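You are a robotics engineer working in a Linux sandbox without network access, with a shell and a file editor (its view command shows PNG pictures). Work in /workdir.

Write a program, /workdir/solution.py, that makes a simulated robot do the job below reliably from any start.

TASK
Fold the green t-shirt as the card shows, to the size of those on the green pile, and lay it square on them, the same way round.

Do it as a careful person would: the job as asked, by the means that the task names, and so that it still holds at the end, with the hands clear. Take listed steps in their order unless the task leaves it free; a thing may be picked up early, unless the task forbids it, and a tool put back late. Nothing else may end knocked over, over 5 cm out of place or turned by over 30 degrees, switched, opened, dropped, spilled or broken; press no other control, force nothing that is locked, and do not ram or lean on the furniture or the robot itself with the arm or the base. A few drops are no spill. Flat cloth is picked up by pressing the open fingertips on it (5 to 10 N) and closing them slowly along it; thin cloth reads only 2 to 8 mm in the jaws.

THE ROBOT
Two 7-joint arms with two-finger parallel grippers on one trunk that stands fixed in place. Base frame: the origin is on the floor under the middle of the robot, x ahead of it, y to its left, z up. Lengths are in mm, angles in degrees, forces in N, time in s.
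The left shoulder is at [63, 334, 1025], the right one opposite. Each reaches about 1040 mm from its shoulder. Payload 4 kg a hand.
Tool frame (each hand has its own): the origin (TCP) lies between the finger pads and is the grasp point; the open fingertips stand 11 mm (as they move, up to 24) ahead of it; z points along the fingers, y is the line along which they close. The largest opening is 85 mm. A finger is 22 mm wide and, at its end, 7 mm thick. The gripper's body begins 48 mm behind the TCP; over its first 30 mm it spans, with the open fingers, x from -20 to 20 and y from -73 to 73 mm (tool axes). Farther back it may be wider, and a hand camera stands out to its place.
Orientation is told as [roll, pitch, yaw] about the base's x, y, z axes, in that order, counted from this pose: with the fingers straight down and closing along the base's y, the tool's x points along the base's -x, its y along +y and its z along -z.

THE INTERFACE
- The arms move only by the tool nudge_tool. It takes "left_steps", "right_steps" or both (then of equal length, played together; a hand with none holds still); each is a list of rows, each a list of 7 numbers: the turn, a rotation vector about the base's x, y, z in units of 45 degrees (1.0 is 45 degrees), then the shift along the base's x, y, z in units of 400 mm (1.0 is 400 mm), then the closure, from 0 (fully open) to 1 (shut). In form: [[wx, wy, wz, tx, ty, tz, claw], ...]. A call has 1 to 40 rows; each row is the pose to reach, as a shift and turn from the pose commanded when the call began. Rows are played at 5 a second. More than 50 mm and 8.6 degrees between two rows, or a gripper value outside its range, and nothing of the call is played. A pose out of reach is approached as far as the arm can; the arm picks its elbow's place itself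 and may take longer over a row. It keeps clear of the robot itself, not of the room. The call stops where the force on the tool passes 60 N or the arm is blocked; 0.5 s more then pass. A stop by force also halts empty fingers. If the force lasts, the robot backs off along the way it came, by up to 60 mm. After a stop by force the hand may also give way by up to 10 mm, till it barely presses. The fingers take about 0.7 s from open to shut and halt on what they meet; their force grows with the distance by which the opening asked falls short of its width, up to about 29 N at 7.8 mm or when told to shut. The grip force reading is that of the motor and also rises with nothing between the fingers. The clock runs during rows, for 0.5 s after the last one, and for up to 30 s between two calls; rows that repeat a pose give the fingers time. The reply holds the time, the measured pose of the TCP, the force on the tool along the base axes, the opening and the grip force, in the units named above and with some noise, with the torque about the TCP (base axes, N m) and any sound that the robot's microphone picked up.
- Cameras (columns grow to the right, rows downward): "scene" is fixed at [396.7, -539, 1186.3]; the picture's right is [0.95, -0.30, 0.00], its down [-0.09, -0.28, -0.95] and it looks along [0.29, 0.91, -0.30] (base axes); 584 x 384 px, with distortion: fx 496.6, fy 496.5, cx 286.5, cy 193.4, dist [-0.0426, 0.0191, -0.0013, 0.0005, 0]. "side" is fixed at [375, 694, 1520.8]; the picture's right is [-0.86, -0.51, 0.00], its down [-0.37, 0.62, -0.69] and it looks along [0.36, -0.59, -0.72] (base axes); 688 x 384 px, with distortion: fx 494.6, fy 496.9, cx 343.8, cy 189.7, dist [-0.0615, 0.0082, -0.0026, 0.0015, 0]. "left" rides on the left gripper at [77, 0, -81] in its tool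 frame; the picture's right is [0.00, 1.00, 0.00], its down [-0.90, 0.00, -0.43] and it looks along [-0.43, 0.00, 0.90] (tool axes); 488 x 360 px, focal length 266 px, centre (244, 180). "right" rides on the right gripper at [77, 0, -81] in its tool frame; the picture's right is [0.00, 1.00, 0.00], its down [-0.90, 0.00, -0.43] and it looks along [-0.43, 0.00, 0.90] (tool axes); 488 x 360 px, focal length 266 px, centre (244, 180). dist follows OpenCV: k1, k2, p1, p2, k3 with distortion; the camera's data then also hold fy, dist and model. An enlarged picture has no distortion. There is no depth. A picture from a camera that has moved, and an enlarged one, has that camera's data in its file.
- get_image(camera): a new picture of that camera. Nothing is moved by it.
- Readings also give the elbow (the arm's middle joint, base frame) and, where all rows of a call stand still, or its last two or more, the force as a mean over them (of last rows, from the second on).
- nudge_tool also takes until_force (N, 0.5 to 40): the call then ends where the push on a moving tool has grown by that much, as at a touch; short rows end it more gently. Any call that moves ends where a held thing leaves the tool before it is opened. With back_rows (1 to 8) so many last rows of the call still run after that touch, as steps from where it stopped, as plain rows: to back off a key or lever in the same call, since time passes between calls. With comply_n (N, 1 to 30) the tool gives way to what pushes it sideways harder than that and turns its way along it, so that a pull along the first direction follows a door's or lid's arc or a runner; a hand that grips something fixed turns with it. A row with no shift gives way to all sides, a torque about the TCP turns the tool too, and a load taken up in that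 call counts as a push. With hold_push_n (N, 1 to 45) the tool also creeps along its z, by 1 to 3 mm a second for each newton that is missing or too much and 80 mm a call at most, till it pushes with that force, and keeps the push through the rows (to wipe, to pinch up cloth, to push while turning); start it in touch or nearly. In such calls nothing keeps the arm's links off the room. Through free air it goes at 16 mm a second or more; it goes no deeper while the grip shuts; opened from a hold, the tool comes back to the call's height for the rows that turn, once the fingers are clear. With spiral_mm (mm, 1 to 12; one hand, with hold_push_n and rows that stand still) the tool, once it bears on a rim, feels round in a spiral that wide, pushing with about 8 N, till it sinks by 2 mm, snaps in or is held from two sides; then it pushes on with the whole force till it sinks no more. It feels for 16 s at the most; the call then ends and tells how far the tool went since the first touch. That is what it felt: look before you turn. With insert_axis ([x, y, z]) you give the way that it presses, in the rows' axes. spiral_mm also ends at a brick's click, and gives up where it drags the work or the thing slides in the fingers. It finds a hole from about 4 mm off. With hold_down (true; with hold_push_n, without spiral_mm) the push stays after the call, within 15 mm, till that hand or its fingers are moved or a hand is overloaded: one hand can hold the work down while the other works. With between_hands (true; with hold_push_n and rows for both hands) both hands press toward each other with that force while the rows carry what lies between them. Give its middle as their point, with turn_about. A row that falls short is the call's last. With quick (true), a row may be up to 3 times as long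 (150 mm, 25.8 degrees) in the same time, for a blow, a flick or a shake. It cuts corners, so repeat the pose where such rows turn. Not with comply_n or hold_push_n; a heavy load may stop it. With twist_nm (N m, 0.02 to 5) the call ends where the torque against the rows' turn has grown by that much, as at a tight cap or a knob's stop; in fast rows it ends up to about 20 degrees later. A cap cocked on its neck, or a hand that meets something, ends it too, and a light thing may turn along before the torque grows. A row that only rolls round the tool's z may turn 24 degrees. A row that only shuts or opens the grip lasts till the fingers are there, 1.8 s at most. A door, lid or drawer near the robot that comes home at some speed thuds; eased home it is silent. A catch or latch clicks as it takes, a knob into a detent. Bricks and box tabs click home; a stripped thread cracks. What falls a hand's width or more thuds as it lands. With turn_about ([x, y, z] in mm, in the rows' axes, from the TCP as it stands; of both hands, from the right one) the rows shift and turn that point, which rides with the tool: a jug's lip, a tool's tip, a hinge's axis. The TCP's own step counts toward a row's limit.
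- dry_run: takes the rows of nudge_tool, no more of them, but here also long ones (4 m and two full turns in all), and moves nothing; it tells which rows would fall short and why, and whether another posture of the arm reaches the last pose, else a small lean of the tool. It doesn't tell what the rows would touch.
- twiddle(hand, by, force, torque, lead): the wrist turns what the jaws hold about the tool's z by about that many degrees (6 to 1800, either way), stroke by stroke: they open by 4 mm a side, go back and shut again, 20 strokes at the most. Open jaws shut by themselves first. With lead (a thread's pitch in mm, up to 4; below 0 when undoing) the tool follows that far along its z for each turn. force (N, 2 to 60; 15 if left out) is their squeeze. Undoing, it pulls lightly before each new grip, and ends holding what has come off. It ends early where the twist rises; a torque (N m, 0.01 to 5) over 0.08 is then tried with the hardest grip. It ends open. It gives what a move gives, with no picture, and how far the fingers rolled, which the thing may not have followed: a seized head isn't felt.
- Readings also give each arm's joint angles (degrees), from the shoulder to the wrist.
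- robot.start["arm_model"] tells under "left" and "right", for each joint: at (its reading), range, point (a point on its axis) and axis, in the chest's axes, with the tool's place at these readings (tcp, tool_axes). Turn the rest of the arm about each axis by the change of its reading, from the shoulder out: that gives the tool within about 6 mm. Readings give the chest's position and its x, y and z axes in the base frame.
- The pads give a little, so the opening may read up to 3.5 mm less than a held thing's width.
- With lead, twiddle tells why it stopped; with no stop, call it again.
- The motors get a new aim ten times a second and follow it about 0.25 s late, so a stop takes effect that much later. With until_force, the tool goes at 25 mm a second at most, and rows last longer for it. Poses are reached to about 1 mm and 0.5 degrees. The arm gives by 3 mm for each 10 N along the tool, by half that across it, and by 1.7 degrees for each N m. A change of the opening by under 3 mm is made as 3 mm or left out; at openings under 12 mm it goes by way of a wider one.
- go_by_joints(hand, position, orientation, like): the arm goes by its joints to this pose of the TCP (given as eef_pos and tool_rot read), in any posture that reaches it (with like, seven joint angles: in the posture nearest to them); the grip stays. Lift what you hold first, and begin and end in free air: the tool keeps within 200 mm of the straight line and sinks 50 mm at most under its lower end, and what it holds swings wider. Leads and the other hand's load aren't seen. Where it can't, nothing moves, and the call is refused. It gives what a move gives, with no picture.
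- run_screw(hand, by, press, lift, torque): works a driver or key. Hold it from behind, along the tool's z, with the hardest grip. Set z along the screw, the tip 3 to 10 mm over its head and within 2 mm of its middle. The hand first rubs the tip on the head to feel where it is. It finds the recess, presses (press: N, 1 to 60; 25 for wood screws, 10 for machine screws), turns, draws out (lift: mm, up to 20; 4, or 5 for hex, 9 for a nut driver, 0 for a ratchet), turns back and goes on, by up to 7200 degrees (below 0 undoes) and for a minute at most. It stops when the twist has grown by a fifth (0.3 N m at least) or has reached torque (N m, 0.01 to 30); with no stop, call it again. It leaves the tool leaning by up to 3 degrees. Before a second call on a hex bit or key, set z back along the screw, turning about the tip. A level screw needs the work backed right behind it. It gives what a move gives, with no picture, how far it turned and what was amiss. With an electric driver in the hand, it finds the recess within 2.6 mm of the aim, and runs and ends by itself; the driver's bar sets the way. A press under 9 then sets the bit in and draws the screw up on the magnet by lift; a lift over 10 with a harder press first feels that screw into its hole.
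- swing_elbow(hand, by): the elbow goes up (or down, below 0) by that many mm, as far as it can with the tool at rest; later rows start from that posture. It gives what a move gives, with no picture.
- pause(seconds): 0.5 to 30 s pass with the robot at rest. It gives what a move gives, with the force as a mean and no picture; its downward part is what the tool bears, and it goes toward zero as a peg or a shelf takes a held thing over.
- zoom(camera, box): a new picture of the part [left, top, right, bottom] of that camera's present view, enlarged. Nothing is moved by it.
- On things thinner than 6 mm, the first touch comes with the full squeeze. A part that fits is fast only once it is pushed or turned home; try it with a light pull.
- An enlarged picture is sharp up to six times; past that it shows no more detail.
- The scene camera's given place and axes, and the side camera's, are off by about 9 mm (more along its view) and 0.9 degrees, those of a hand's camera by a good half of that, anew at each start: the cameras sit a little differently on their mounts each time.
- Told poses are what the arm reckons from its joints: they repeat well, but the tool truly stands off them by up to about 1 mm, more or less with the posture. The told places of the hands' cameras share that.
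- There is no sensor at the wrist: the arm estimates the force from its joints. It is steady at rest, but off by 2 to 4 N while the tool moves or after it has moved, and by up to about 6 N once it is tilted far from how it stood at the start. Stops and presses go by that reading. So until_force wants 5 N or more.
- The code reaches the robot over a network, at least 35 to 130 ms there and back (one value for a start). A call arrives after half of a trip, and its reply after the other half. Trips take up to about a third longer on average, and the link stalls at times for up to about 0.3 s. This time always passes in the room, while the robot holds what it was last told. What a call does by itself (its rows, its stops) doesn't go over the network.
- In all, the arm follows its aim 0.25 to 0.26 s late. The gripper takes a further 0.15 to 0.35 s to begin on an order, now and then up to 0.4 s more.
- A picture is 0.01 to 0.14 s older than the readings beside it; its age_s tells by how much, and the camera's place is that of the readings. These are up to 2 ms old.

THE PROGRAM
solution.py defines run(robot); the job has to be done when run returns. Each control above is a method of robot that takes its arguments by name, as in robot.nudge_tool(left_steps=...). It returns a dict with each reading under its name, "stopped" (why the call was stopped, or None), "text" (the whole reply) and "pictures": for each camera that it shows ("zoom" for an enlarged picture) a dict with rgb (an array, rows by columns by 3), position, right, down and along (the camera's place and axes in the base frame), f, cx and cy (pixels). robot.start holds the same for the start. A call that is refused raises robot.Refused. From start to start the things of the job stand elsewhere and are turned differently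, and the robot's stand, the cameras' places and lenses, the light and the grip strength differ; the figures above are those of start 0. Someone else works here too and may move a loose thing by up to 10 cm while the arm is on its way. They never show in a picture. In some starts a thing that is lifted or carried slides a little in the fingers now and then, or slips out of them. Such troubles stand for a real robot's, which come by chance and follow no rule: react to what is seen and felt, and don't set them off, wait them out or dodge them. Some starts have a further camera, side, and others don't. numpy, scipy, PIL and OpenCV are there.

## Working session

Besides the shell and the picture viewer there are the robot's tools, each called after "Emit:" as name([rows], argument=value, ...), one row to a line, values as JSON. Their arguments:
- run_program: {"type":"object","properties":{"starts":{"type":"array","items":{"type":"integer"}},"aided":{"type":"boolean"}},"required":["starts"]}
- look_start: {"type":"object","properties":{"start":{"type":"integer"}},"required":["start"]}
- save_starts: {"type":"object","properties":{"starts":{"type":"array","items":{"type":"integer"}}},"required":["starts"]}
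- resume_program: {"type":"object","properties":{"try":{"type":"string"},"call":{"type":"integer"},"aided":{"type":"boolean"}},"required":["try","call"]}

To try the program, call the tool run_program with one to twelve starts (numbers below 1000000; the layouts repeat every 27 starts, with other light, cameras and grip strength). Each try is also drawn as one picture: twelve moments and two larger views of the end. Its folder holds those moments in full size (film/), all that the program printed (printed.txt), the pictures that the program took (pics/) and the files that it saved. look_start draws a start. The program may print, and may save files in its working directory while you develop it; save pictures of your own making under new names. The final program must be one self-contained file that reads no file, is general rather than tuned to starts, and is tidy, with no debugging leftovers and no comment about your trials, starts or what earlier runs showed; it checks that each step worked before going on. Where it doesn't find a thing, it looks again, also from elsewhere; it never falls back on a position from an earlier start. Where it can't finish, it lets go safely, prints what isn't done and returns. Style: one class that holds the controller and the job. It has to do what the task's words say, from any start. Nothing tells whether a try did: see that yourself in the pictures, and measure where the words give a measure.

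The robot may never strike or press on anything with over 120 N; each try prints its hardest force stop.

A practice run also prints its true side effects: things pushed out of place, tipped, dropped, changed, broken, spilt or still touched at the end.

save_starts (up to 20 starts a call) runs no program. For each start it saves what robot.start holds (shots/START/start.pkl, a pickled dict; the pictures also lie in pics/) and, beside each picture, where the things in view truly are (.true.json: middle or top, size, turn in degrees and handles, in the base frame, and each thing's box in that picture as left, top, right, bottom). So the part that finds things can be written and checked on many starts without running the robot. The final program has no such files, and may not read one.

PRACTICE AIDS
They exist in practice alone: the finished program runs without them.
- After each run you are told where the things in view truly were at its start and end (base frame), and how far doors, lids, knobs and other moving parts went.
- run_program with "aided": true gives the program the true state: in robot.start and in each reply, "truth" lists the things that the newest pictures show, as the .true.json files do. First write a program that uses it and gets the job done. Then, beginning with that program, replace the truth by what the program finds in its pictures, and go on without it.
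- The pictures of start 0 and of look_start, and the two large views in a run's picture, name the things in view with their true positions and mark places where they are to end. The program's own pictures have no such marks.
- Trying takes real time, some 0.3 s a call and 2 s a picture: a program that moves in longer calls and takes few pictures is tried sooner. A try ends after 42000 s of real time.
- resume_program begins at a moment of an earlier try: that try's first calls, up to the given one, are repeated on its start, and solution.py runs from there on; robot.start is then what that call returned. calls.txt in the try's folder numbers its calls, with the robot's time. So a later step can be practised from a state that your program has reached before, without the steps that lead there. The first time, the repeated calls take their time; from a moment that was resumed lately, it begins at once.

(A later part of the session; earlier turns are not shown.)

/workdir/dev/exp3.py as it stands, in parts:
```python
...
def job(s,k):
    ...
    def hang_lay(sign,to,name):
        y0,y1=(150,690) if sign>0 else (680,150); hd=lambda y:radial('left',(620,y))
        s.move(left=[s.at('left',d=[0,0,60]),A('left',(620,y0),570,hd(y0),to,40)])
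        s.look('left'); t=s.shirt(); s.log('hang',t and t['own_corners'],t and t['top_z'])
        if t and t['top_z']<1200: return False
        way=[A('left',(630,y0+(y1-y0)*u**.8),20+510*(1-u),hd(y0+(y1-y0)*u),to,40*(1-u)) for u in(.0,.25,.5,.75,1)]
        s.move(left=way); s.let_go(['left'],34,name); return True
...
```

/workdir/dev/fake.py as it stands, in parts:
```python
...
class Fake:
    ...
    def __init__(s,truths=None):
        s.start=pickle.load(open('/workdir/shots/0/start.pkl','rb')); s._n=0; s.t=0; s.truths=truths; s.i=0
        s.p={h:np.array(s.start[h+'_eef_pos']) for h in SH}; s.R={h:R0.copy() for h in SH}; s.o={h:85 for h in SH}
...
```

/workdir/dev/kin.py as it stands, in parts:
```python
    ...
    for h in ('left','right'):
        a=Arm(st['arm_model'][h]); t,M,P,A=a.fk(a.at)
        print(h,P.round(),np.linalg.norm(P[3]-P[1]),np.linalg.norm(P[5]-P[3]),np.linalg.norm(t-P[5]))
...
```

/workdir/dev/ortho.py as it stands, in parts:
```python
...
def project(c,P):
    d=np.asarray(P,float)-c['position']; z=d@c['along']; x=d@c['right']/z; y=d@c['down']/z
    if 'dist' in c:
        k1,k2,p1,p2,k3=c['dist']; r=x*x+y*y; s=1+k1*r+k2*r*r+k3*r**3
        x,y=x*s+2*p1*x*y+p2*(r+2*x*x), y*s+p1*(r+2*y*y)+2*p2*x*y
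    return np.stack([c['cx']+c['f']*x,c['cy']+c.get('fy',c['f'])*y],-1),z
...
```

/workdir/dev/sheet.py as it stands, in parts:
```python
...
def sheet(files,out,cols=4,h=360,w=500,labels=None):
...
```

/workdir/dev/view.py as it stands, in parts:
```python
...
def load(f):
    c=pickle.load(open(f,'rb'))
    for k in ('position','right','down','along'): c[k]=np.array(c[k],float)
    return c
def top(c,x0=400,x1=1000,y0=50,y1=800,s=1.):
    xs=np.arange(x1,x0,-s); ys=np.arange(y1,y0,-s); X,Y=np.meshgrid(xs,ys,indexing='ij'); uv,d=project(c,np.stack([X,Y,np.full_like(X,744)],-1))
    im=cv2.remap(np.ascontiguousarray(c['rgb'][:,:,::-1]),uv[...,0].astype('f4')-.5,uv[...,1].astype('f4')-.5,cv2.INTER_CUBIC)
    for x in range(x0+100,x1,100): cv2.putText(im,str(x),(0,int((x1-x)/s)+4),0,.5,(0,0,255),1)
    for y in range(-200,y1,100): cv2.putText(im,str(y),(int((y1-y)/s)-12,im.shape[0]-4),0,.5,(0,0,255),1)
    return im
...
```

View /workdir/dev/a.jpg

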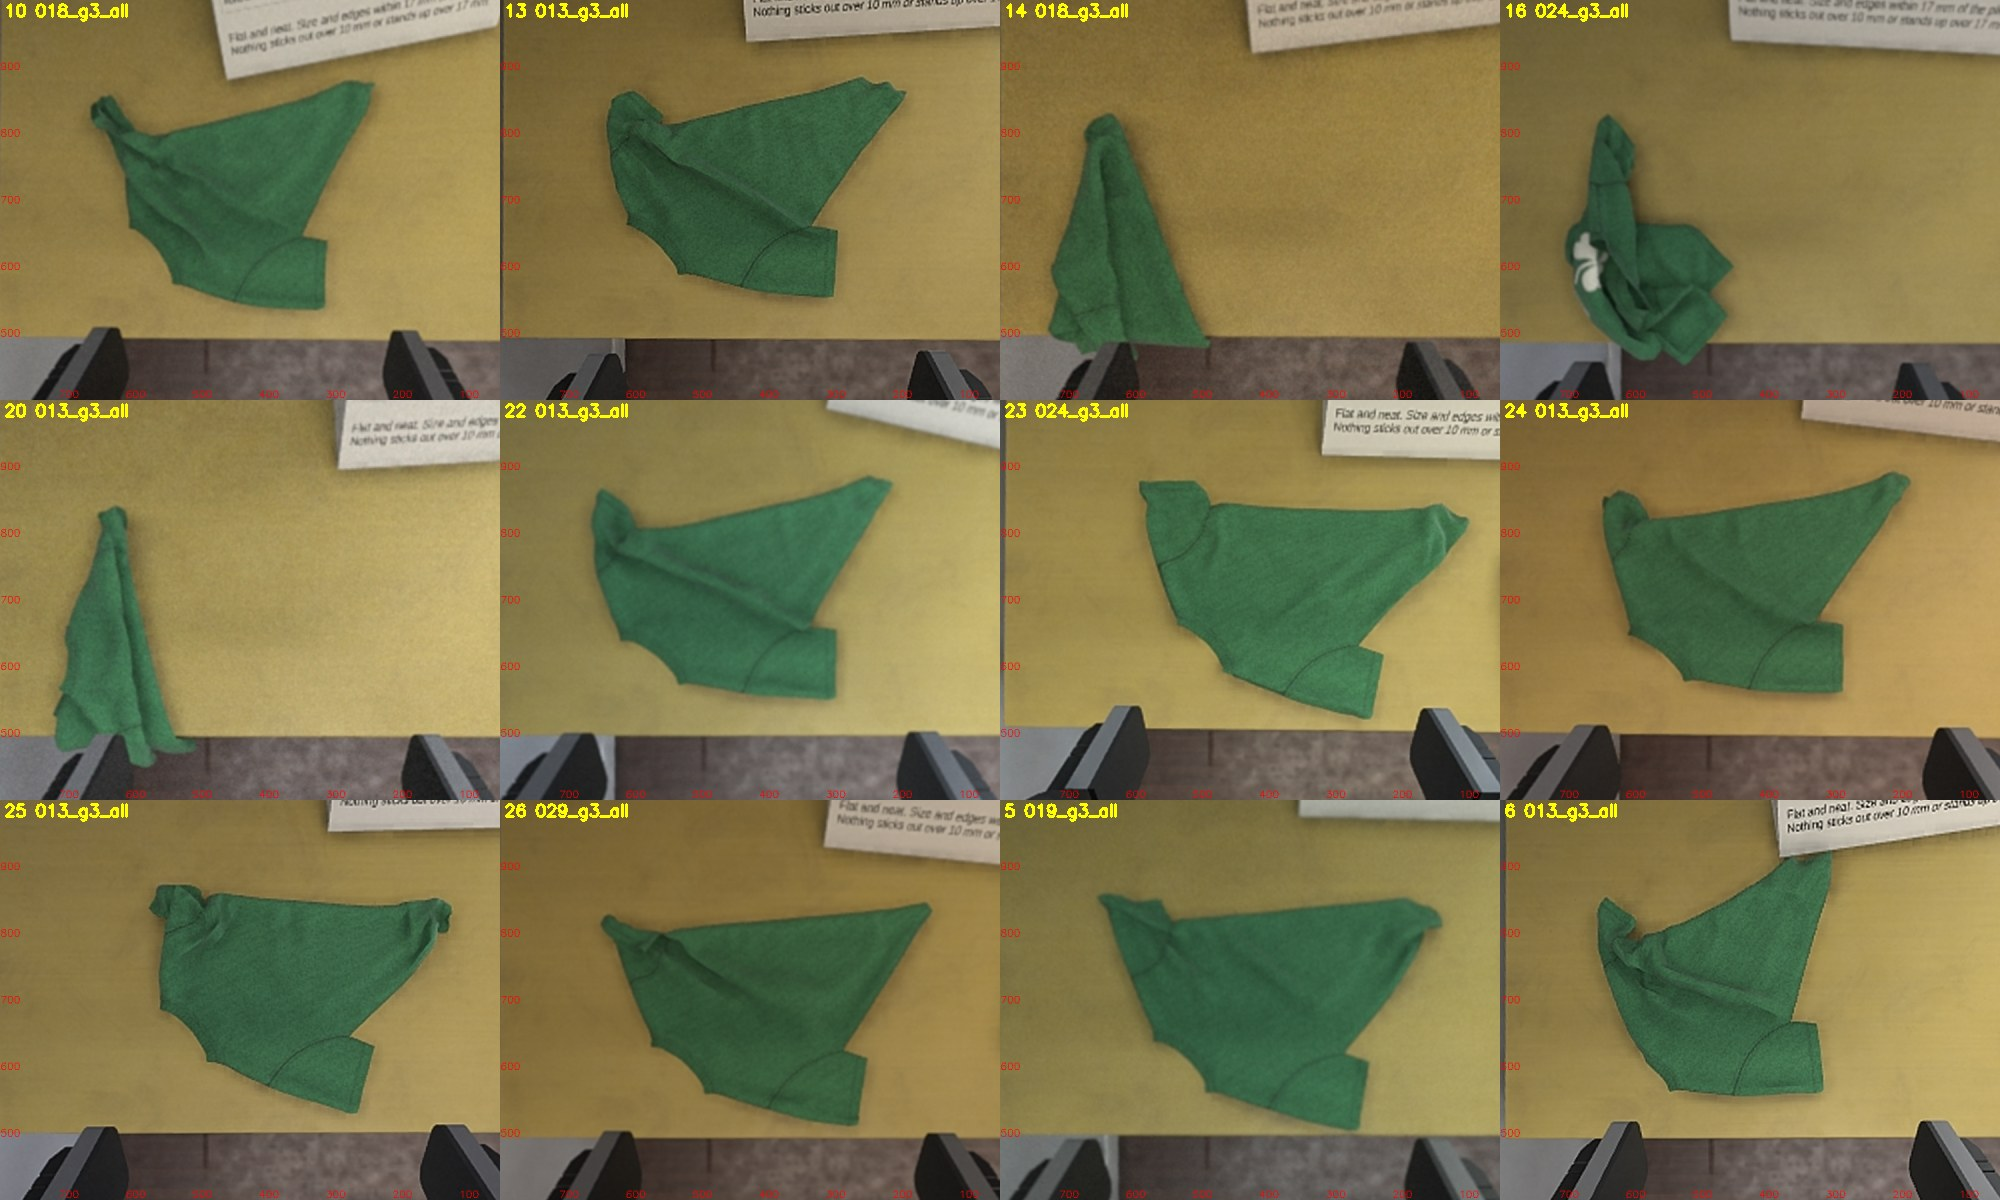

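View /workdir/dev/b.jpg

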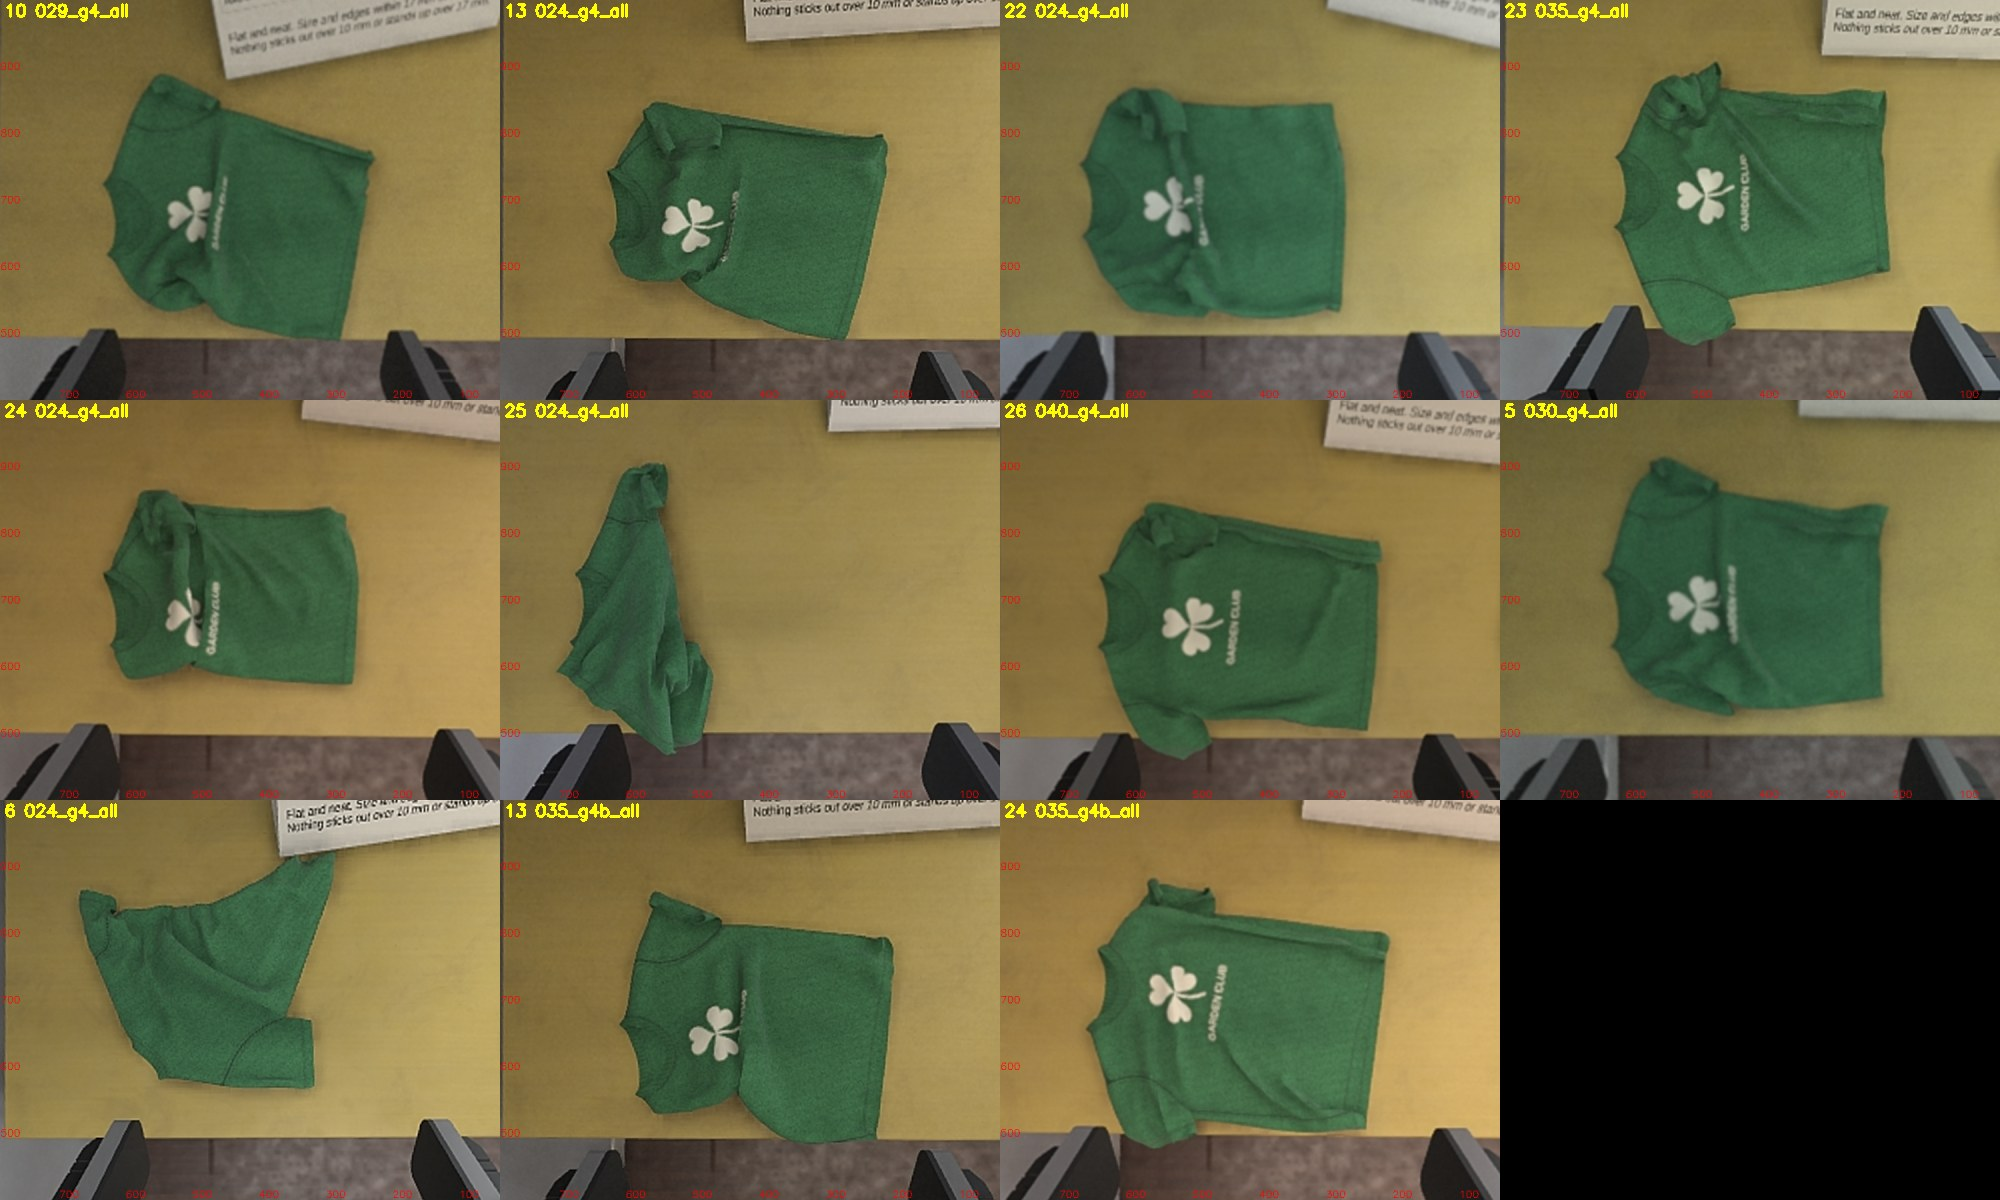

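View /workdir/dev/c.jpg

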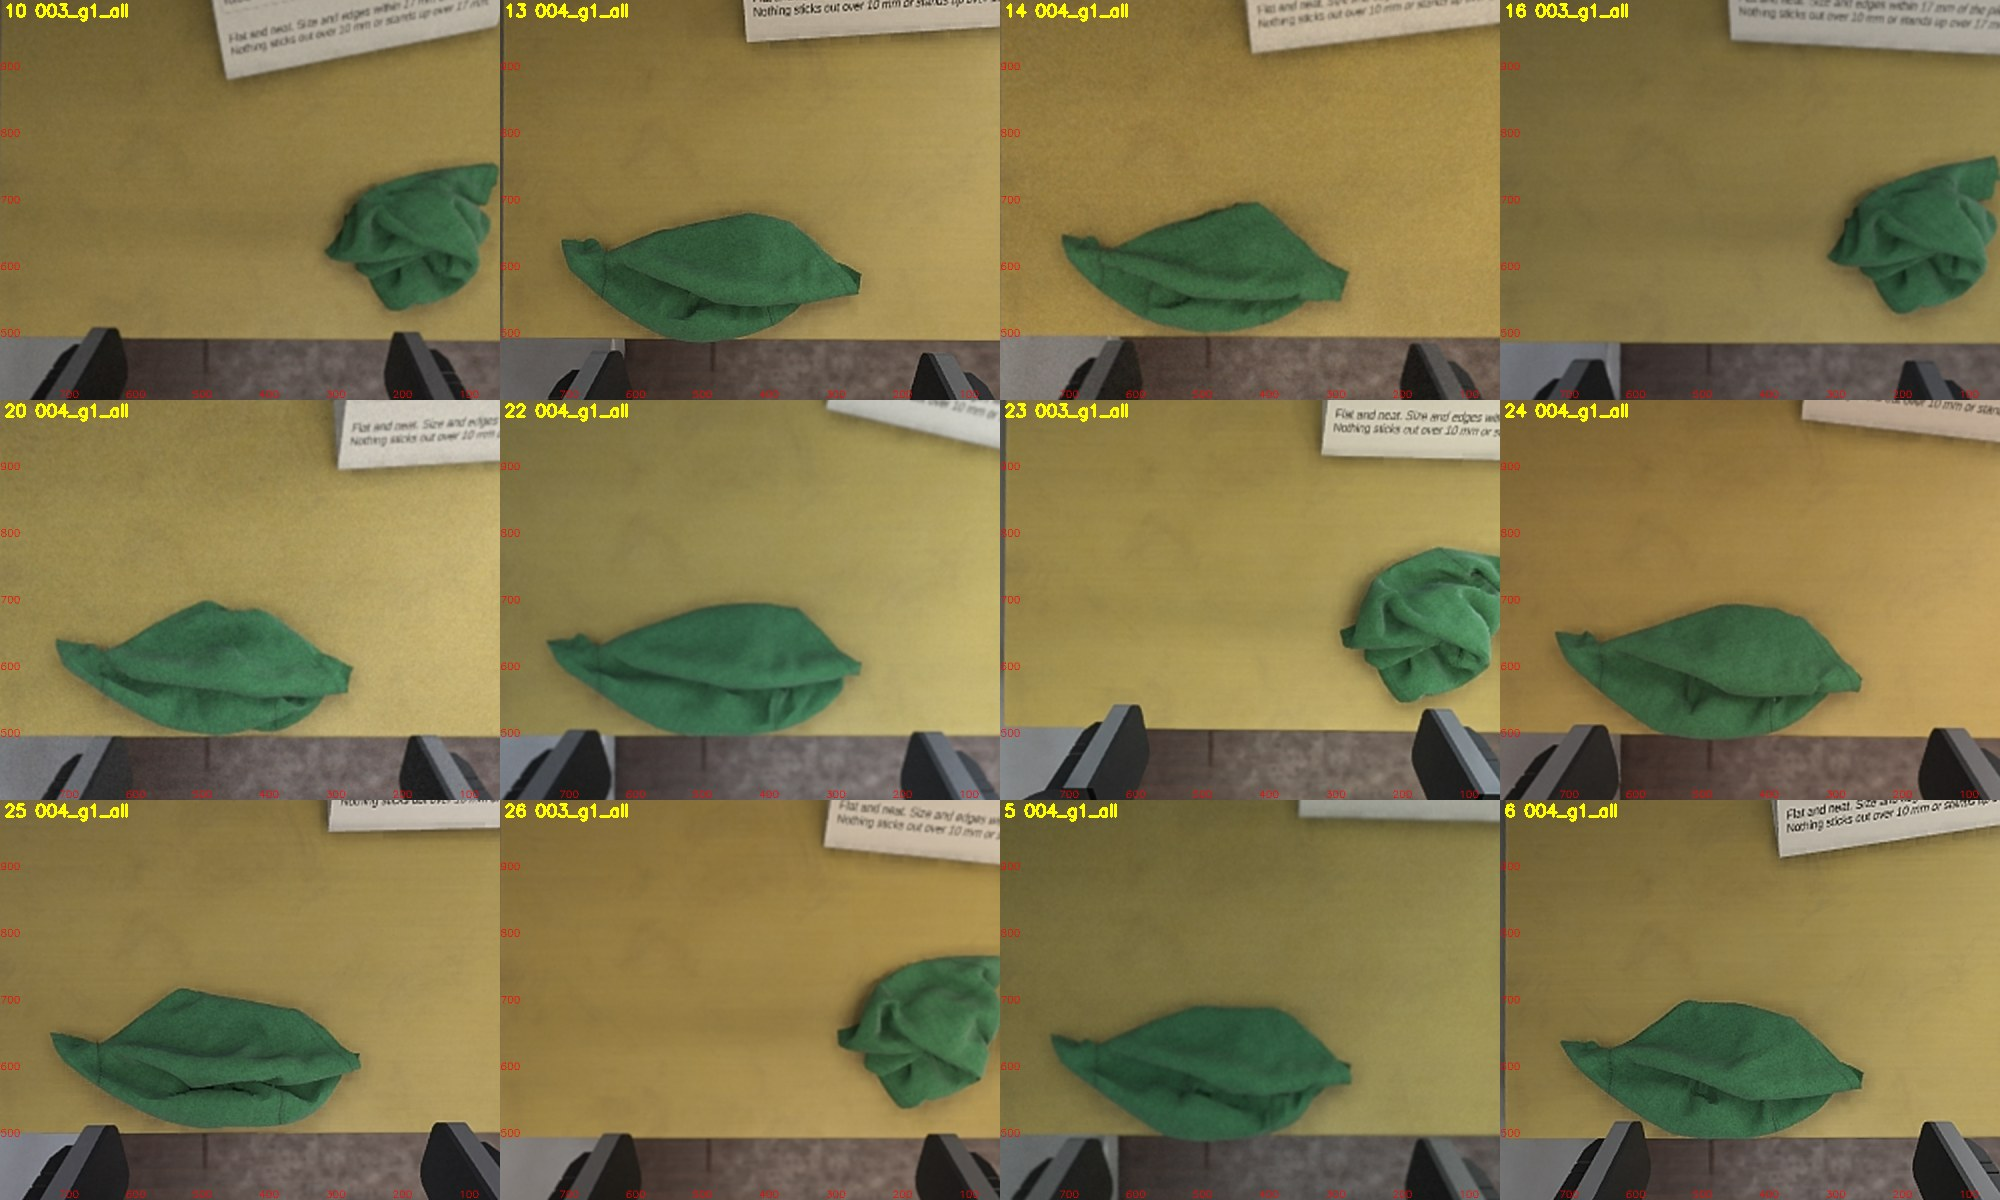

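```bash
cd /workdir
python3 - <<'E'
import json,glob
for k in range(27):
    seen={}
    for f in glob.glob(f'shots/{k}/pics/*.true.json'):
        d=json.load(open(f)); d=d if isinstance(d,list) else d.get('things',d)
        for t in d:
            seen[(t['name'],round(t.get('centre',[0,0,0])[2]))]=t
    print(k,[(n[0][:8],t.get('centre'),t.get('yaw'),t.get('size')) for n,t in sorted(seen.items()) if n[0]!='green t-shirt'])
E
head -c 1500 runs/010_start1/calls.txt; cat runs/010_start1/log.txt | cut -c1-200
```

```text
0 [('folded g', [676.0, -120.0, 750.0], -87.0, [189.0, 229.0, 21.0]), ('folded g', [664.0, -128.0, 771.0], -84.0, [189.0, 229.0, 21.0])]
1 [('folded g', [658.0, -63.0, 750.0], -86.0, [189.0, 229.0, 21.0]), ('folded g', [646.0, -72.0, 771.0], -84.0, [189.0, 229.0, 21.0])]
2 [('folded g', [698.0, -113.0, 750.0], -77.0, [189.0, 229.0, 21.0]), ('folded g', [689.0, -126.0, 771.0], -75.0, [189.0, 229.0, 21.0])]
3 [('folded g', [657.0, -114.0, 750.0], -99.0, [189.0, 229.0, 21.0]), ('folded g', [647.0, -111.0, 771.0], -96.0, [189.0, 229.0, 21.0])]
4 [('folded g', [668.0, -122.0, 750.0], -98.0, [189.0, 229.0, 21.0]), ('folded g', [658.0, -120.0, 771.0], -95.0, [189.0, 229.0, 21.0])]
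5 [('folded g', [744.0, -75.0, 750.0], -79.0, [189.0, 229.0, 21.0]), ('folded g', [734.0, -88.0, 771.0], -77.0, [189.0, 229.0, 21.0])]
6 [('folded g', [699.0, -94.0, 750.0], -84.0, [189.0, 229.0, 21.0]), ('folded g', [688.0, -105.0, 771.0], -81.0, [189.0, 229.0, 21.0])]
7 [('folded g', [668.0, -134.0, 750.0], -88.0, [189.0, 229.0, 21.0]), ('folded g', [655.0, -141.0, 771.0], -85.0, [189.0, 229.0, 21.0])]
8 [('folded g', [708.0, -83.0, 771.0], -68.0, [189.0, 229.0, 21.0])]
9 [('folded g', [692.0, -132.0, 750.0], -75.0, [189.0, 229.0, 21.0]), ('folded g', [683.0, -143.0, 771.0], -72.0, [189.0, 229.0, 21.0])]
10 [('folded g', [724.0, -124.0, 750.0], -100.0, [189.0, 229.0, 21.0]), ('folded g', [714.0, -120.0, 771.0], -97.0, [189.0, 229.0, 21.0])]
11 [('folded g', [670.0, -92.0, 750.0], -76.0, [189.0, 229.0, 21.0]), ('folded g', [660.0, -104.0, 771.0], -74.0, [189.0, 229.0, 21.0])]
12 []
13 []
14 [('folded g', [655.0, -142.0, 750.0], -96.0, [189.0, 229.0, 21.0]), ('folded g', [645.0, -141.0, 771.0], -94.0, [189.0, 229.0, 21.0])]
15 [('folded g', [730.0, -67.0, 750.0], -110.0, [189.0, 229.0, 21.0]), ('folded g', [721.0, -68.0, 771.0], -107.0, [189.0, 229.0, 21.0])]
16 [('folded g', [687.0, -112.0, 750.0], -59.0, [189.0, 229.0, 21.0]), ('folded g', [682.0, -117.0, 771.0], -57.0, [189.0, 229.0, 21.0])]
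17 [('folded g', [698.0, -83.0, 750.0], -79.0, [189.0, 229.0, 21.0]), ('folded g', [688.0, -96.0, 771.0], -76.0, [189.0, 229.0, 21.0])]
18 []
19 [('folded g', [669.0, -126.0, 750.0], -98.0, [189.0, 229.0, 21.0]), ('folded g', [659.0, -124.0, 771.0], -96.0, [189.0, 229.0, 21.0])]
20 [('folded g', [728.0, -104.0, 750.0], -75.0, [189.0, 229.0, 21.0]), ('folded g', [719.0, -115.0, 771.0], -73.0, [189.0, 229.0, 21.0])]
21 [('folded g', [693.0, -120.0, 750.0], -86.0, [189.0, 229.0, 21.0]), ('folded g', [682.0, -129.0, 771.0], -83.0, [189.0, 229.0, 21.0])]
22 [('folded g', [651.0, -94.0, 750.0], -91.0, [189.0, 229.0, 21.0]), ('folded g', [641.0, -98.0, 771.0], -88.0, [189.0, 229.0, 21.0])]
23 [('folded g', [690.0, -49.0, 750.0], -86.0, [189.0, 229.0, 21.0]), ('folded g', [678.0, -59.0, 771.0], -83.0, [189.0, 229.0, 21.0])]
24 [('folded g', [728.0, -109.0, 750.0], -109.0, [189.0, 229.0, 21.0]), ('folded g', [718.0, -110.0, 771.0], -107.0, [189.0, 229.0, 21.0])]
25 []
26 [('folded g', [707.0, -69.0, 771.0], -101.0, [189.0, 229.0, 21.0])]
1 9.5 s go_by_joints
2 17.8 s go_by_joints
3 20.3 s nudge_tool
4 22.3 s nudge_tool
5 22.3 s get_image
6 24.4 s nudge_tool
7 24.5 s get_image
8 26.8 s nudge_tool
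9 26.8 s get_image
10 30.2 s nudge_tool
11 30.2 s get_image
12 32.5 s nudge_tool
13 32.6 s get_image
14 32.6 s zoom
15 39.0 s nudge_tool
16 39.0 s get_image
17 41.6 s nudge_tool
18 41.6 s get_image
19 43.5 s nudge_tool
20 43.6 s get_image
21 46.4 s nudge_tool
22 48.4 s nudge_tool
23 49.6 s nudge_tool
24 50.9 s nudge_tool
#4 t=20.3 real=7 r:[401.2, -479.2, 1050.4] Fz1.4 o85.1 g0.1 
#5 t=22.3 real=12 l:[502.4, 400.3, 1230.4] Fz-0.5 o85.1 g0.1 
#7 t=24.4 real=20 l:[559.6, 249.8, 1200.3] Fz1.2 o85.1 g0.0 
#9 t=26.8 real=29 l:[719.7, 200.5, 1009.7] Fz0.0 o85.1 g0.0 
#11 t=30.2 real=36 l:[639.8, 80.8, 1059.9] Fz0.6 o85.1 g0.1 
#13 t=32.5 real=41 l:[639.8, -70.6, 1109.8] Fz0.7 o85.1 g0.0 
#16 t=39.0 real=55 l:[621.1, -25.3, 1066.0] Fz0.2 o85.1 g0.0  left hand out of reach, approached as far as the arm can: row 11 (row 11: joint 4 at its end (1 is at the shoulder); short by 2.0 
#18 t=41.6 real=61 l:[620.1, 169.8, 1149.9] Fz0.3 o85.1 g0.1 
#20 t=43.5 real=65 l:[626.9, 400.5, 1199.4] Fz-0.3 o85.1 g0.1 
#22 t=46.4 real=70 l:[620.0, 599.3, 789.5] Fz1.4 o29.7 g0.1 
#23 t=48.4 real=75 l:[620.3, 599.5, 764.5] Fz3.1 o29.7 g0.0 stopped in row 2 (left hand): the force on the tool changed by as much as was asked; the c
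#24 t=49.6 real=77 l:[620.3, 599.5, 764.5] Fz2.6 o29.7 g0.0 
#25 t=50.9 real=80 l:[620.6, 600.0, 814.3] Fz0.9 o29.7 g0.1 
```

```bash
cd /workdir; python3 dev/view.py 4 r "runs/010_start1/my/*.pkl" "runs/010_start15/my/00[0467]*cal.pkl" "runs/010_start12/my/00[047]*cal.pkl"; cat dev/sheet.py
```

```text
import sys,glob,cv2,numpy as np,os
def sheet(files,out,cols=4,h=360,w=500,labels=None):
    ims=[]
    for k,f in enumerate(files):
        im=cv2.imread(f) if isinstance(f,str) else f
        s=min(h/im.shape[0],w/im.shape[1]); im=cv2.resize(im,None,fx=s,fy=s,interpolation=cv2.INTER_AREA if s<1 else cv2.INTER_CUBIC)
        o=np.zeros((h,w,3),np.uint8); o[:im.shape[0],:im.shape[1]]=im[:h,:w]
        lab=labels[k] if labels else (f.split('/')[-3].split('start')[-1]+' '+os.path.basename(f)[:-4] if isinstance(f,str) else '')
        cv2.putText(o,lab,(4,16),0,.55,(0,255,255),2); ims.append(o)
    while len(ims)%cols: ims.append(ims[0]*0)
    cv2.imwrite(out,np.vstack([np.hstack(ims[i:i+cols]) for i in range(0,len(ims),cols)]),[1,88])
if __name__=='__main__':
    cols=int(sys.argv[1]); fs=[f for a in sys.argv[2:] for f in sorted(glob.glob(a))]
    w=min(2000//cols,700); sheet(fs,'/workdir/dev/s.jpg',cols,int(w*.74),w)
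```

View /workdir/dev/s.jpg

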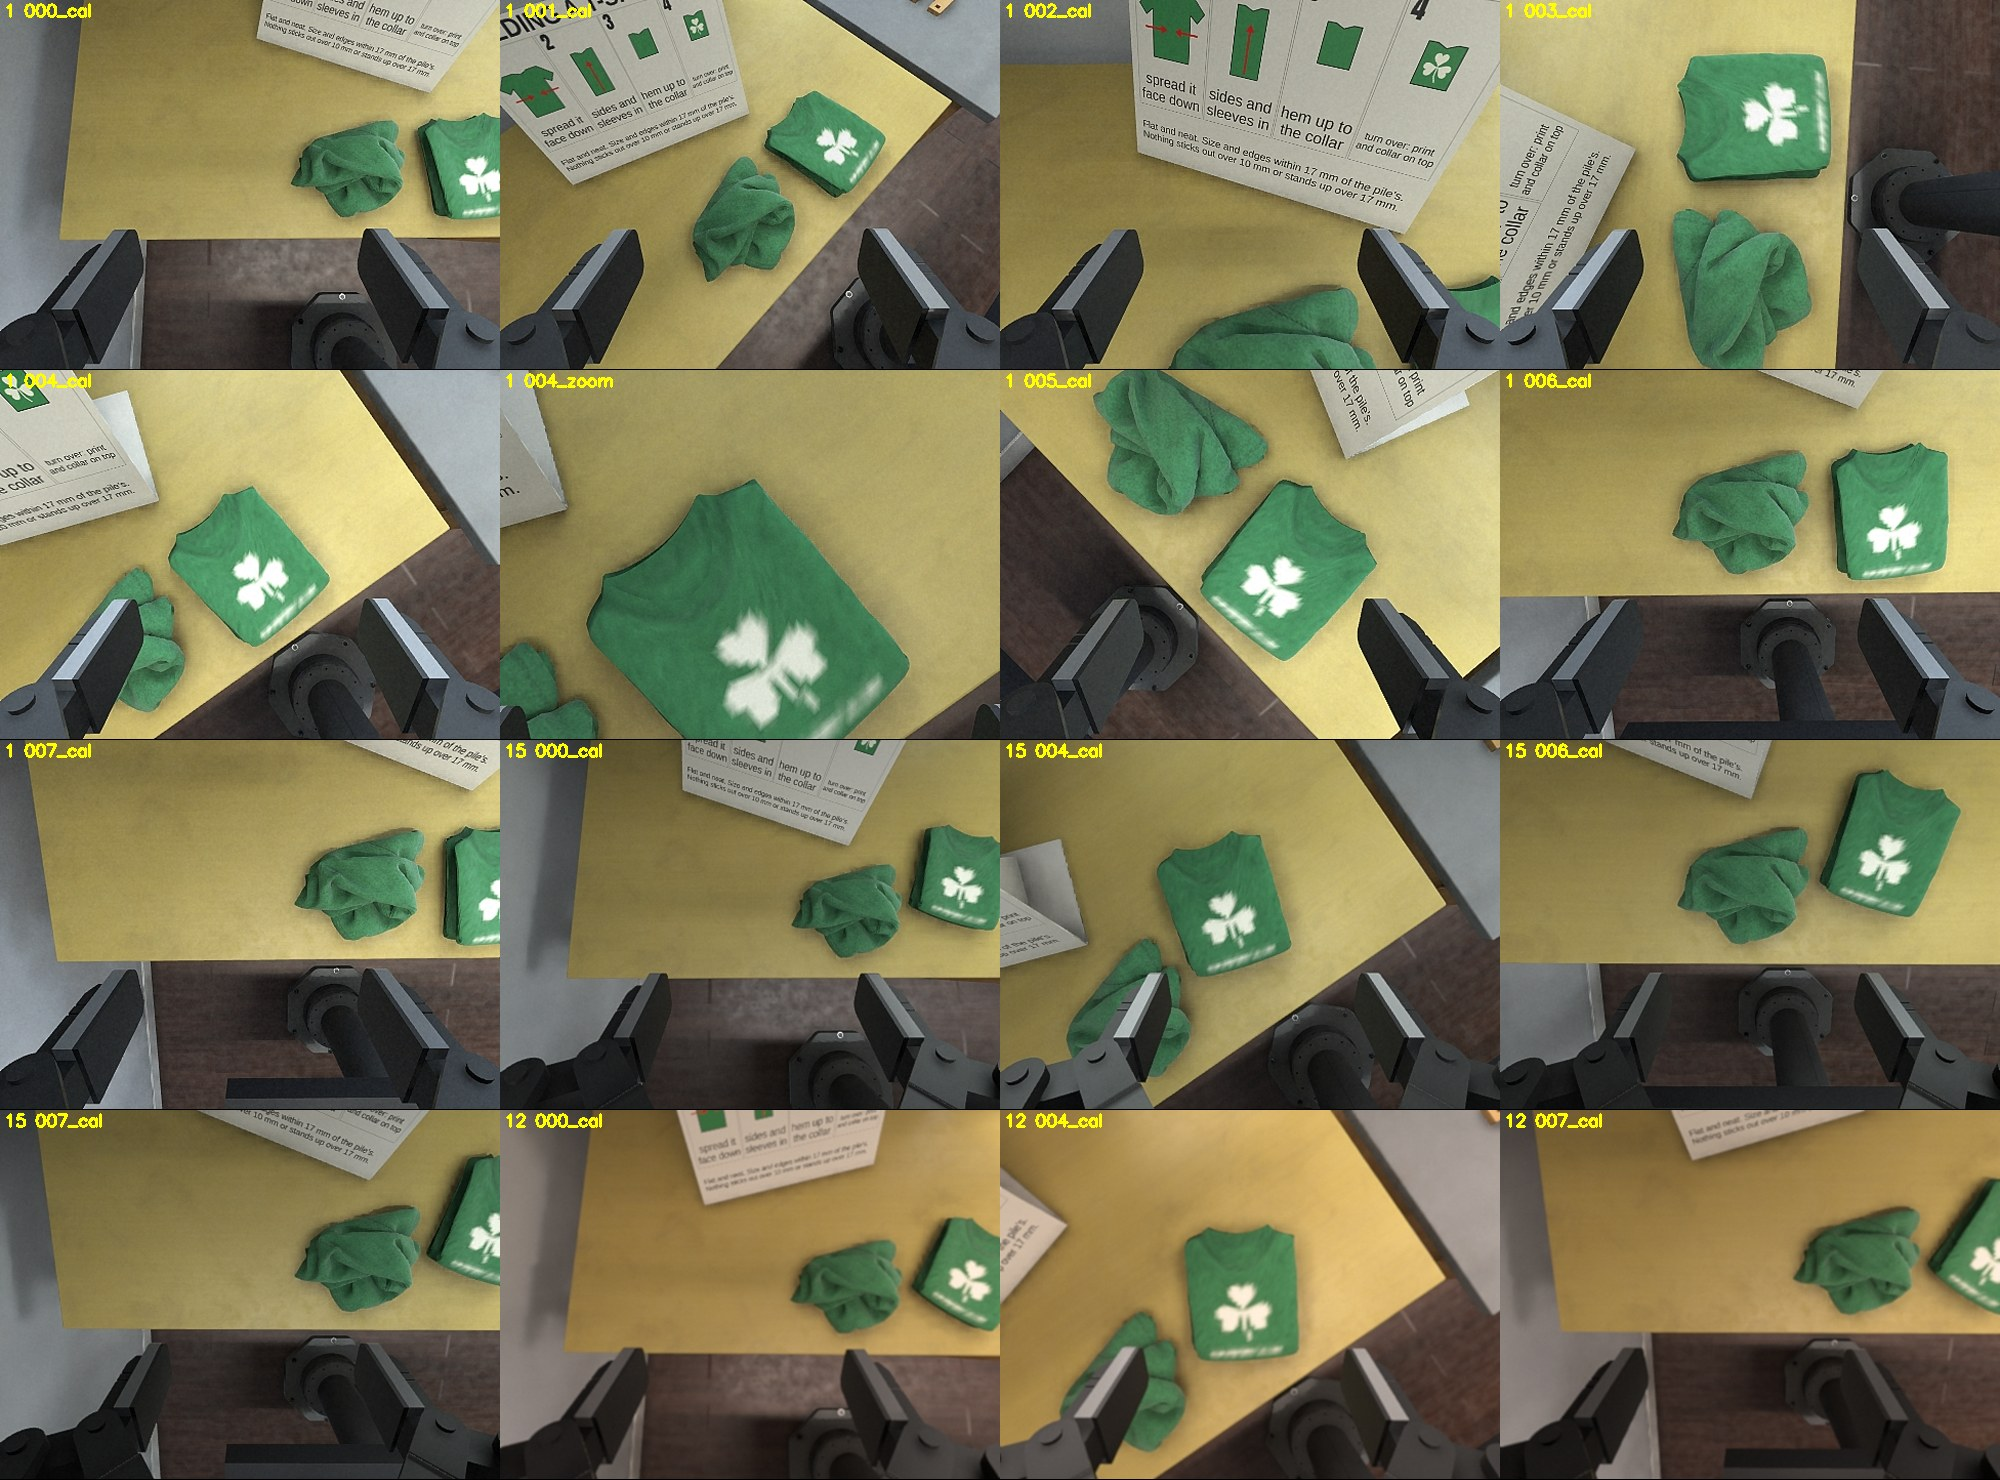

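```bash
cd /workdir; cat > /tmp/a.py <<'E'
import sys; sys.path.insert(0,'/workdir/dev')
from view import *
ims=[];labs=[]
for f in sorted(glob.glob('runs/009_start*/my/*g[12]_z1.pkl')):
    c=load(f); t=c['truth']
    if not t or max(q[1] for q in t['own_corners'])<600: continue
    im=top(c,480,720,200,440,.5)
    for i,q in enumerate(t['own_corners']):
        uv,_=project(c,q); 
        d=np.array(q)-c['position']; p=c['position']+d*(744-c['position'][2])/d[2]
        cv2.putText(im,str(i),(int((440-p[1])*2),int((720-p[0])*2)),0,.6,(255,255,255),1); cv2.circle(im,(int((440-p[1])*2),int((720-p[0])*2)),3,(0,0,255),-1)
    ims.append(im); labs.append(f[14:30])
sheet(ims[:12],'dev/s.jpg',4,480,480,labs)
import pickle
st=pickle.load(open('shots/0/start.pkl','rb')); print(st['arm_model']['left']['range'],st['arm_model']['right']['range']); print(st.keys())
E
python3 /tmp/a.py; grep -h "pinch right" runs/009_start*/log.txt | head -20
```

```text
[[-175.0, 175.0], [-126.0, 126.0], [-175.0, 175.0], [2.0, 145.0], [-175.0, 175.0], [-117.0, 117.0], [-175.0, 175.0]] [[-175.0, 175.0], [-126.0, 126.0], [-175.0, 175.0], [2.0, 145.0], [-175.0, 175.0], [-117.0, 117.0], [-175.0, 175.0]]
dict_keys(['stopped', 'text', 'time', 'left_eef_pos', 'left_tool_rot', 'left_ft_force', 'left_torque', 'left_opening', 'left_gripper_force', 'left_joint angles', 'left_elbow', 'right_eef_pos', 'right_tool_rot', 'right_ft_force', 'right_torque', 'right_opening', 'right_gripper_force', 'right_joint angles', 'right_elbow', 'chest position', 'chest axes', 'pictures', 'arm_model'])
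  pinch right [577. 274.] 85 23 30 0
  pinch right [876. 242.] 44 74 30 0
  pinch right [767. 250.] 25 43 30 0
  pinch right [562. 283.] 81 21 30 0
  pinch right [588. 278.] 90 27 28 0
  pinch right [856. 213.] 43 54 22 0
  pinch right [791. 249.] 54 48 22 0
  pinch right [784. 246.] 25 45 22 0
  pinch right [553. 281.] 86 20 22 0
  pinch right [595. 280.] 91 30 28 0
  pinch right [689. 264.] 77 39 28 0
  pinch right [592. 283.] 91 29 30 0
  pinch right [594. 264.] 91 26 30 3
  pinch right [863. 214.] 43 57 30 3
  pinch right [830. 312.] -2 85 30 3
  pinch right [539. 300.] 86 21 30 3
  pinch right [715. 268.] 63 38 30 0
  pinch right [812. 137.] 56 39 30 0
  pinch right [810. 260.] 26 53 30 0
  pinch right [650. 254.] 14 29 30 0
```

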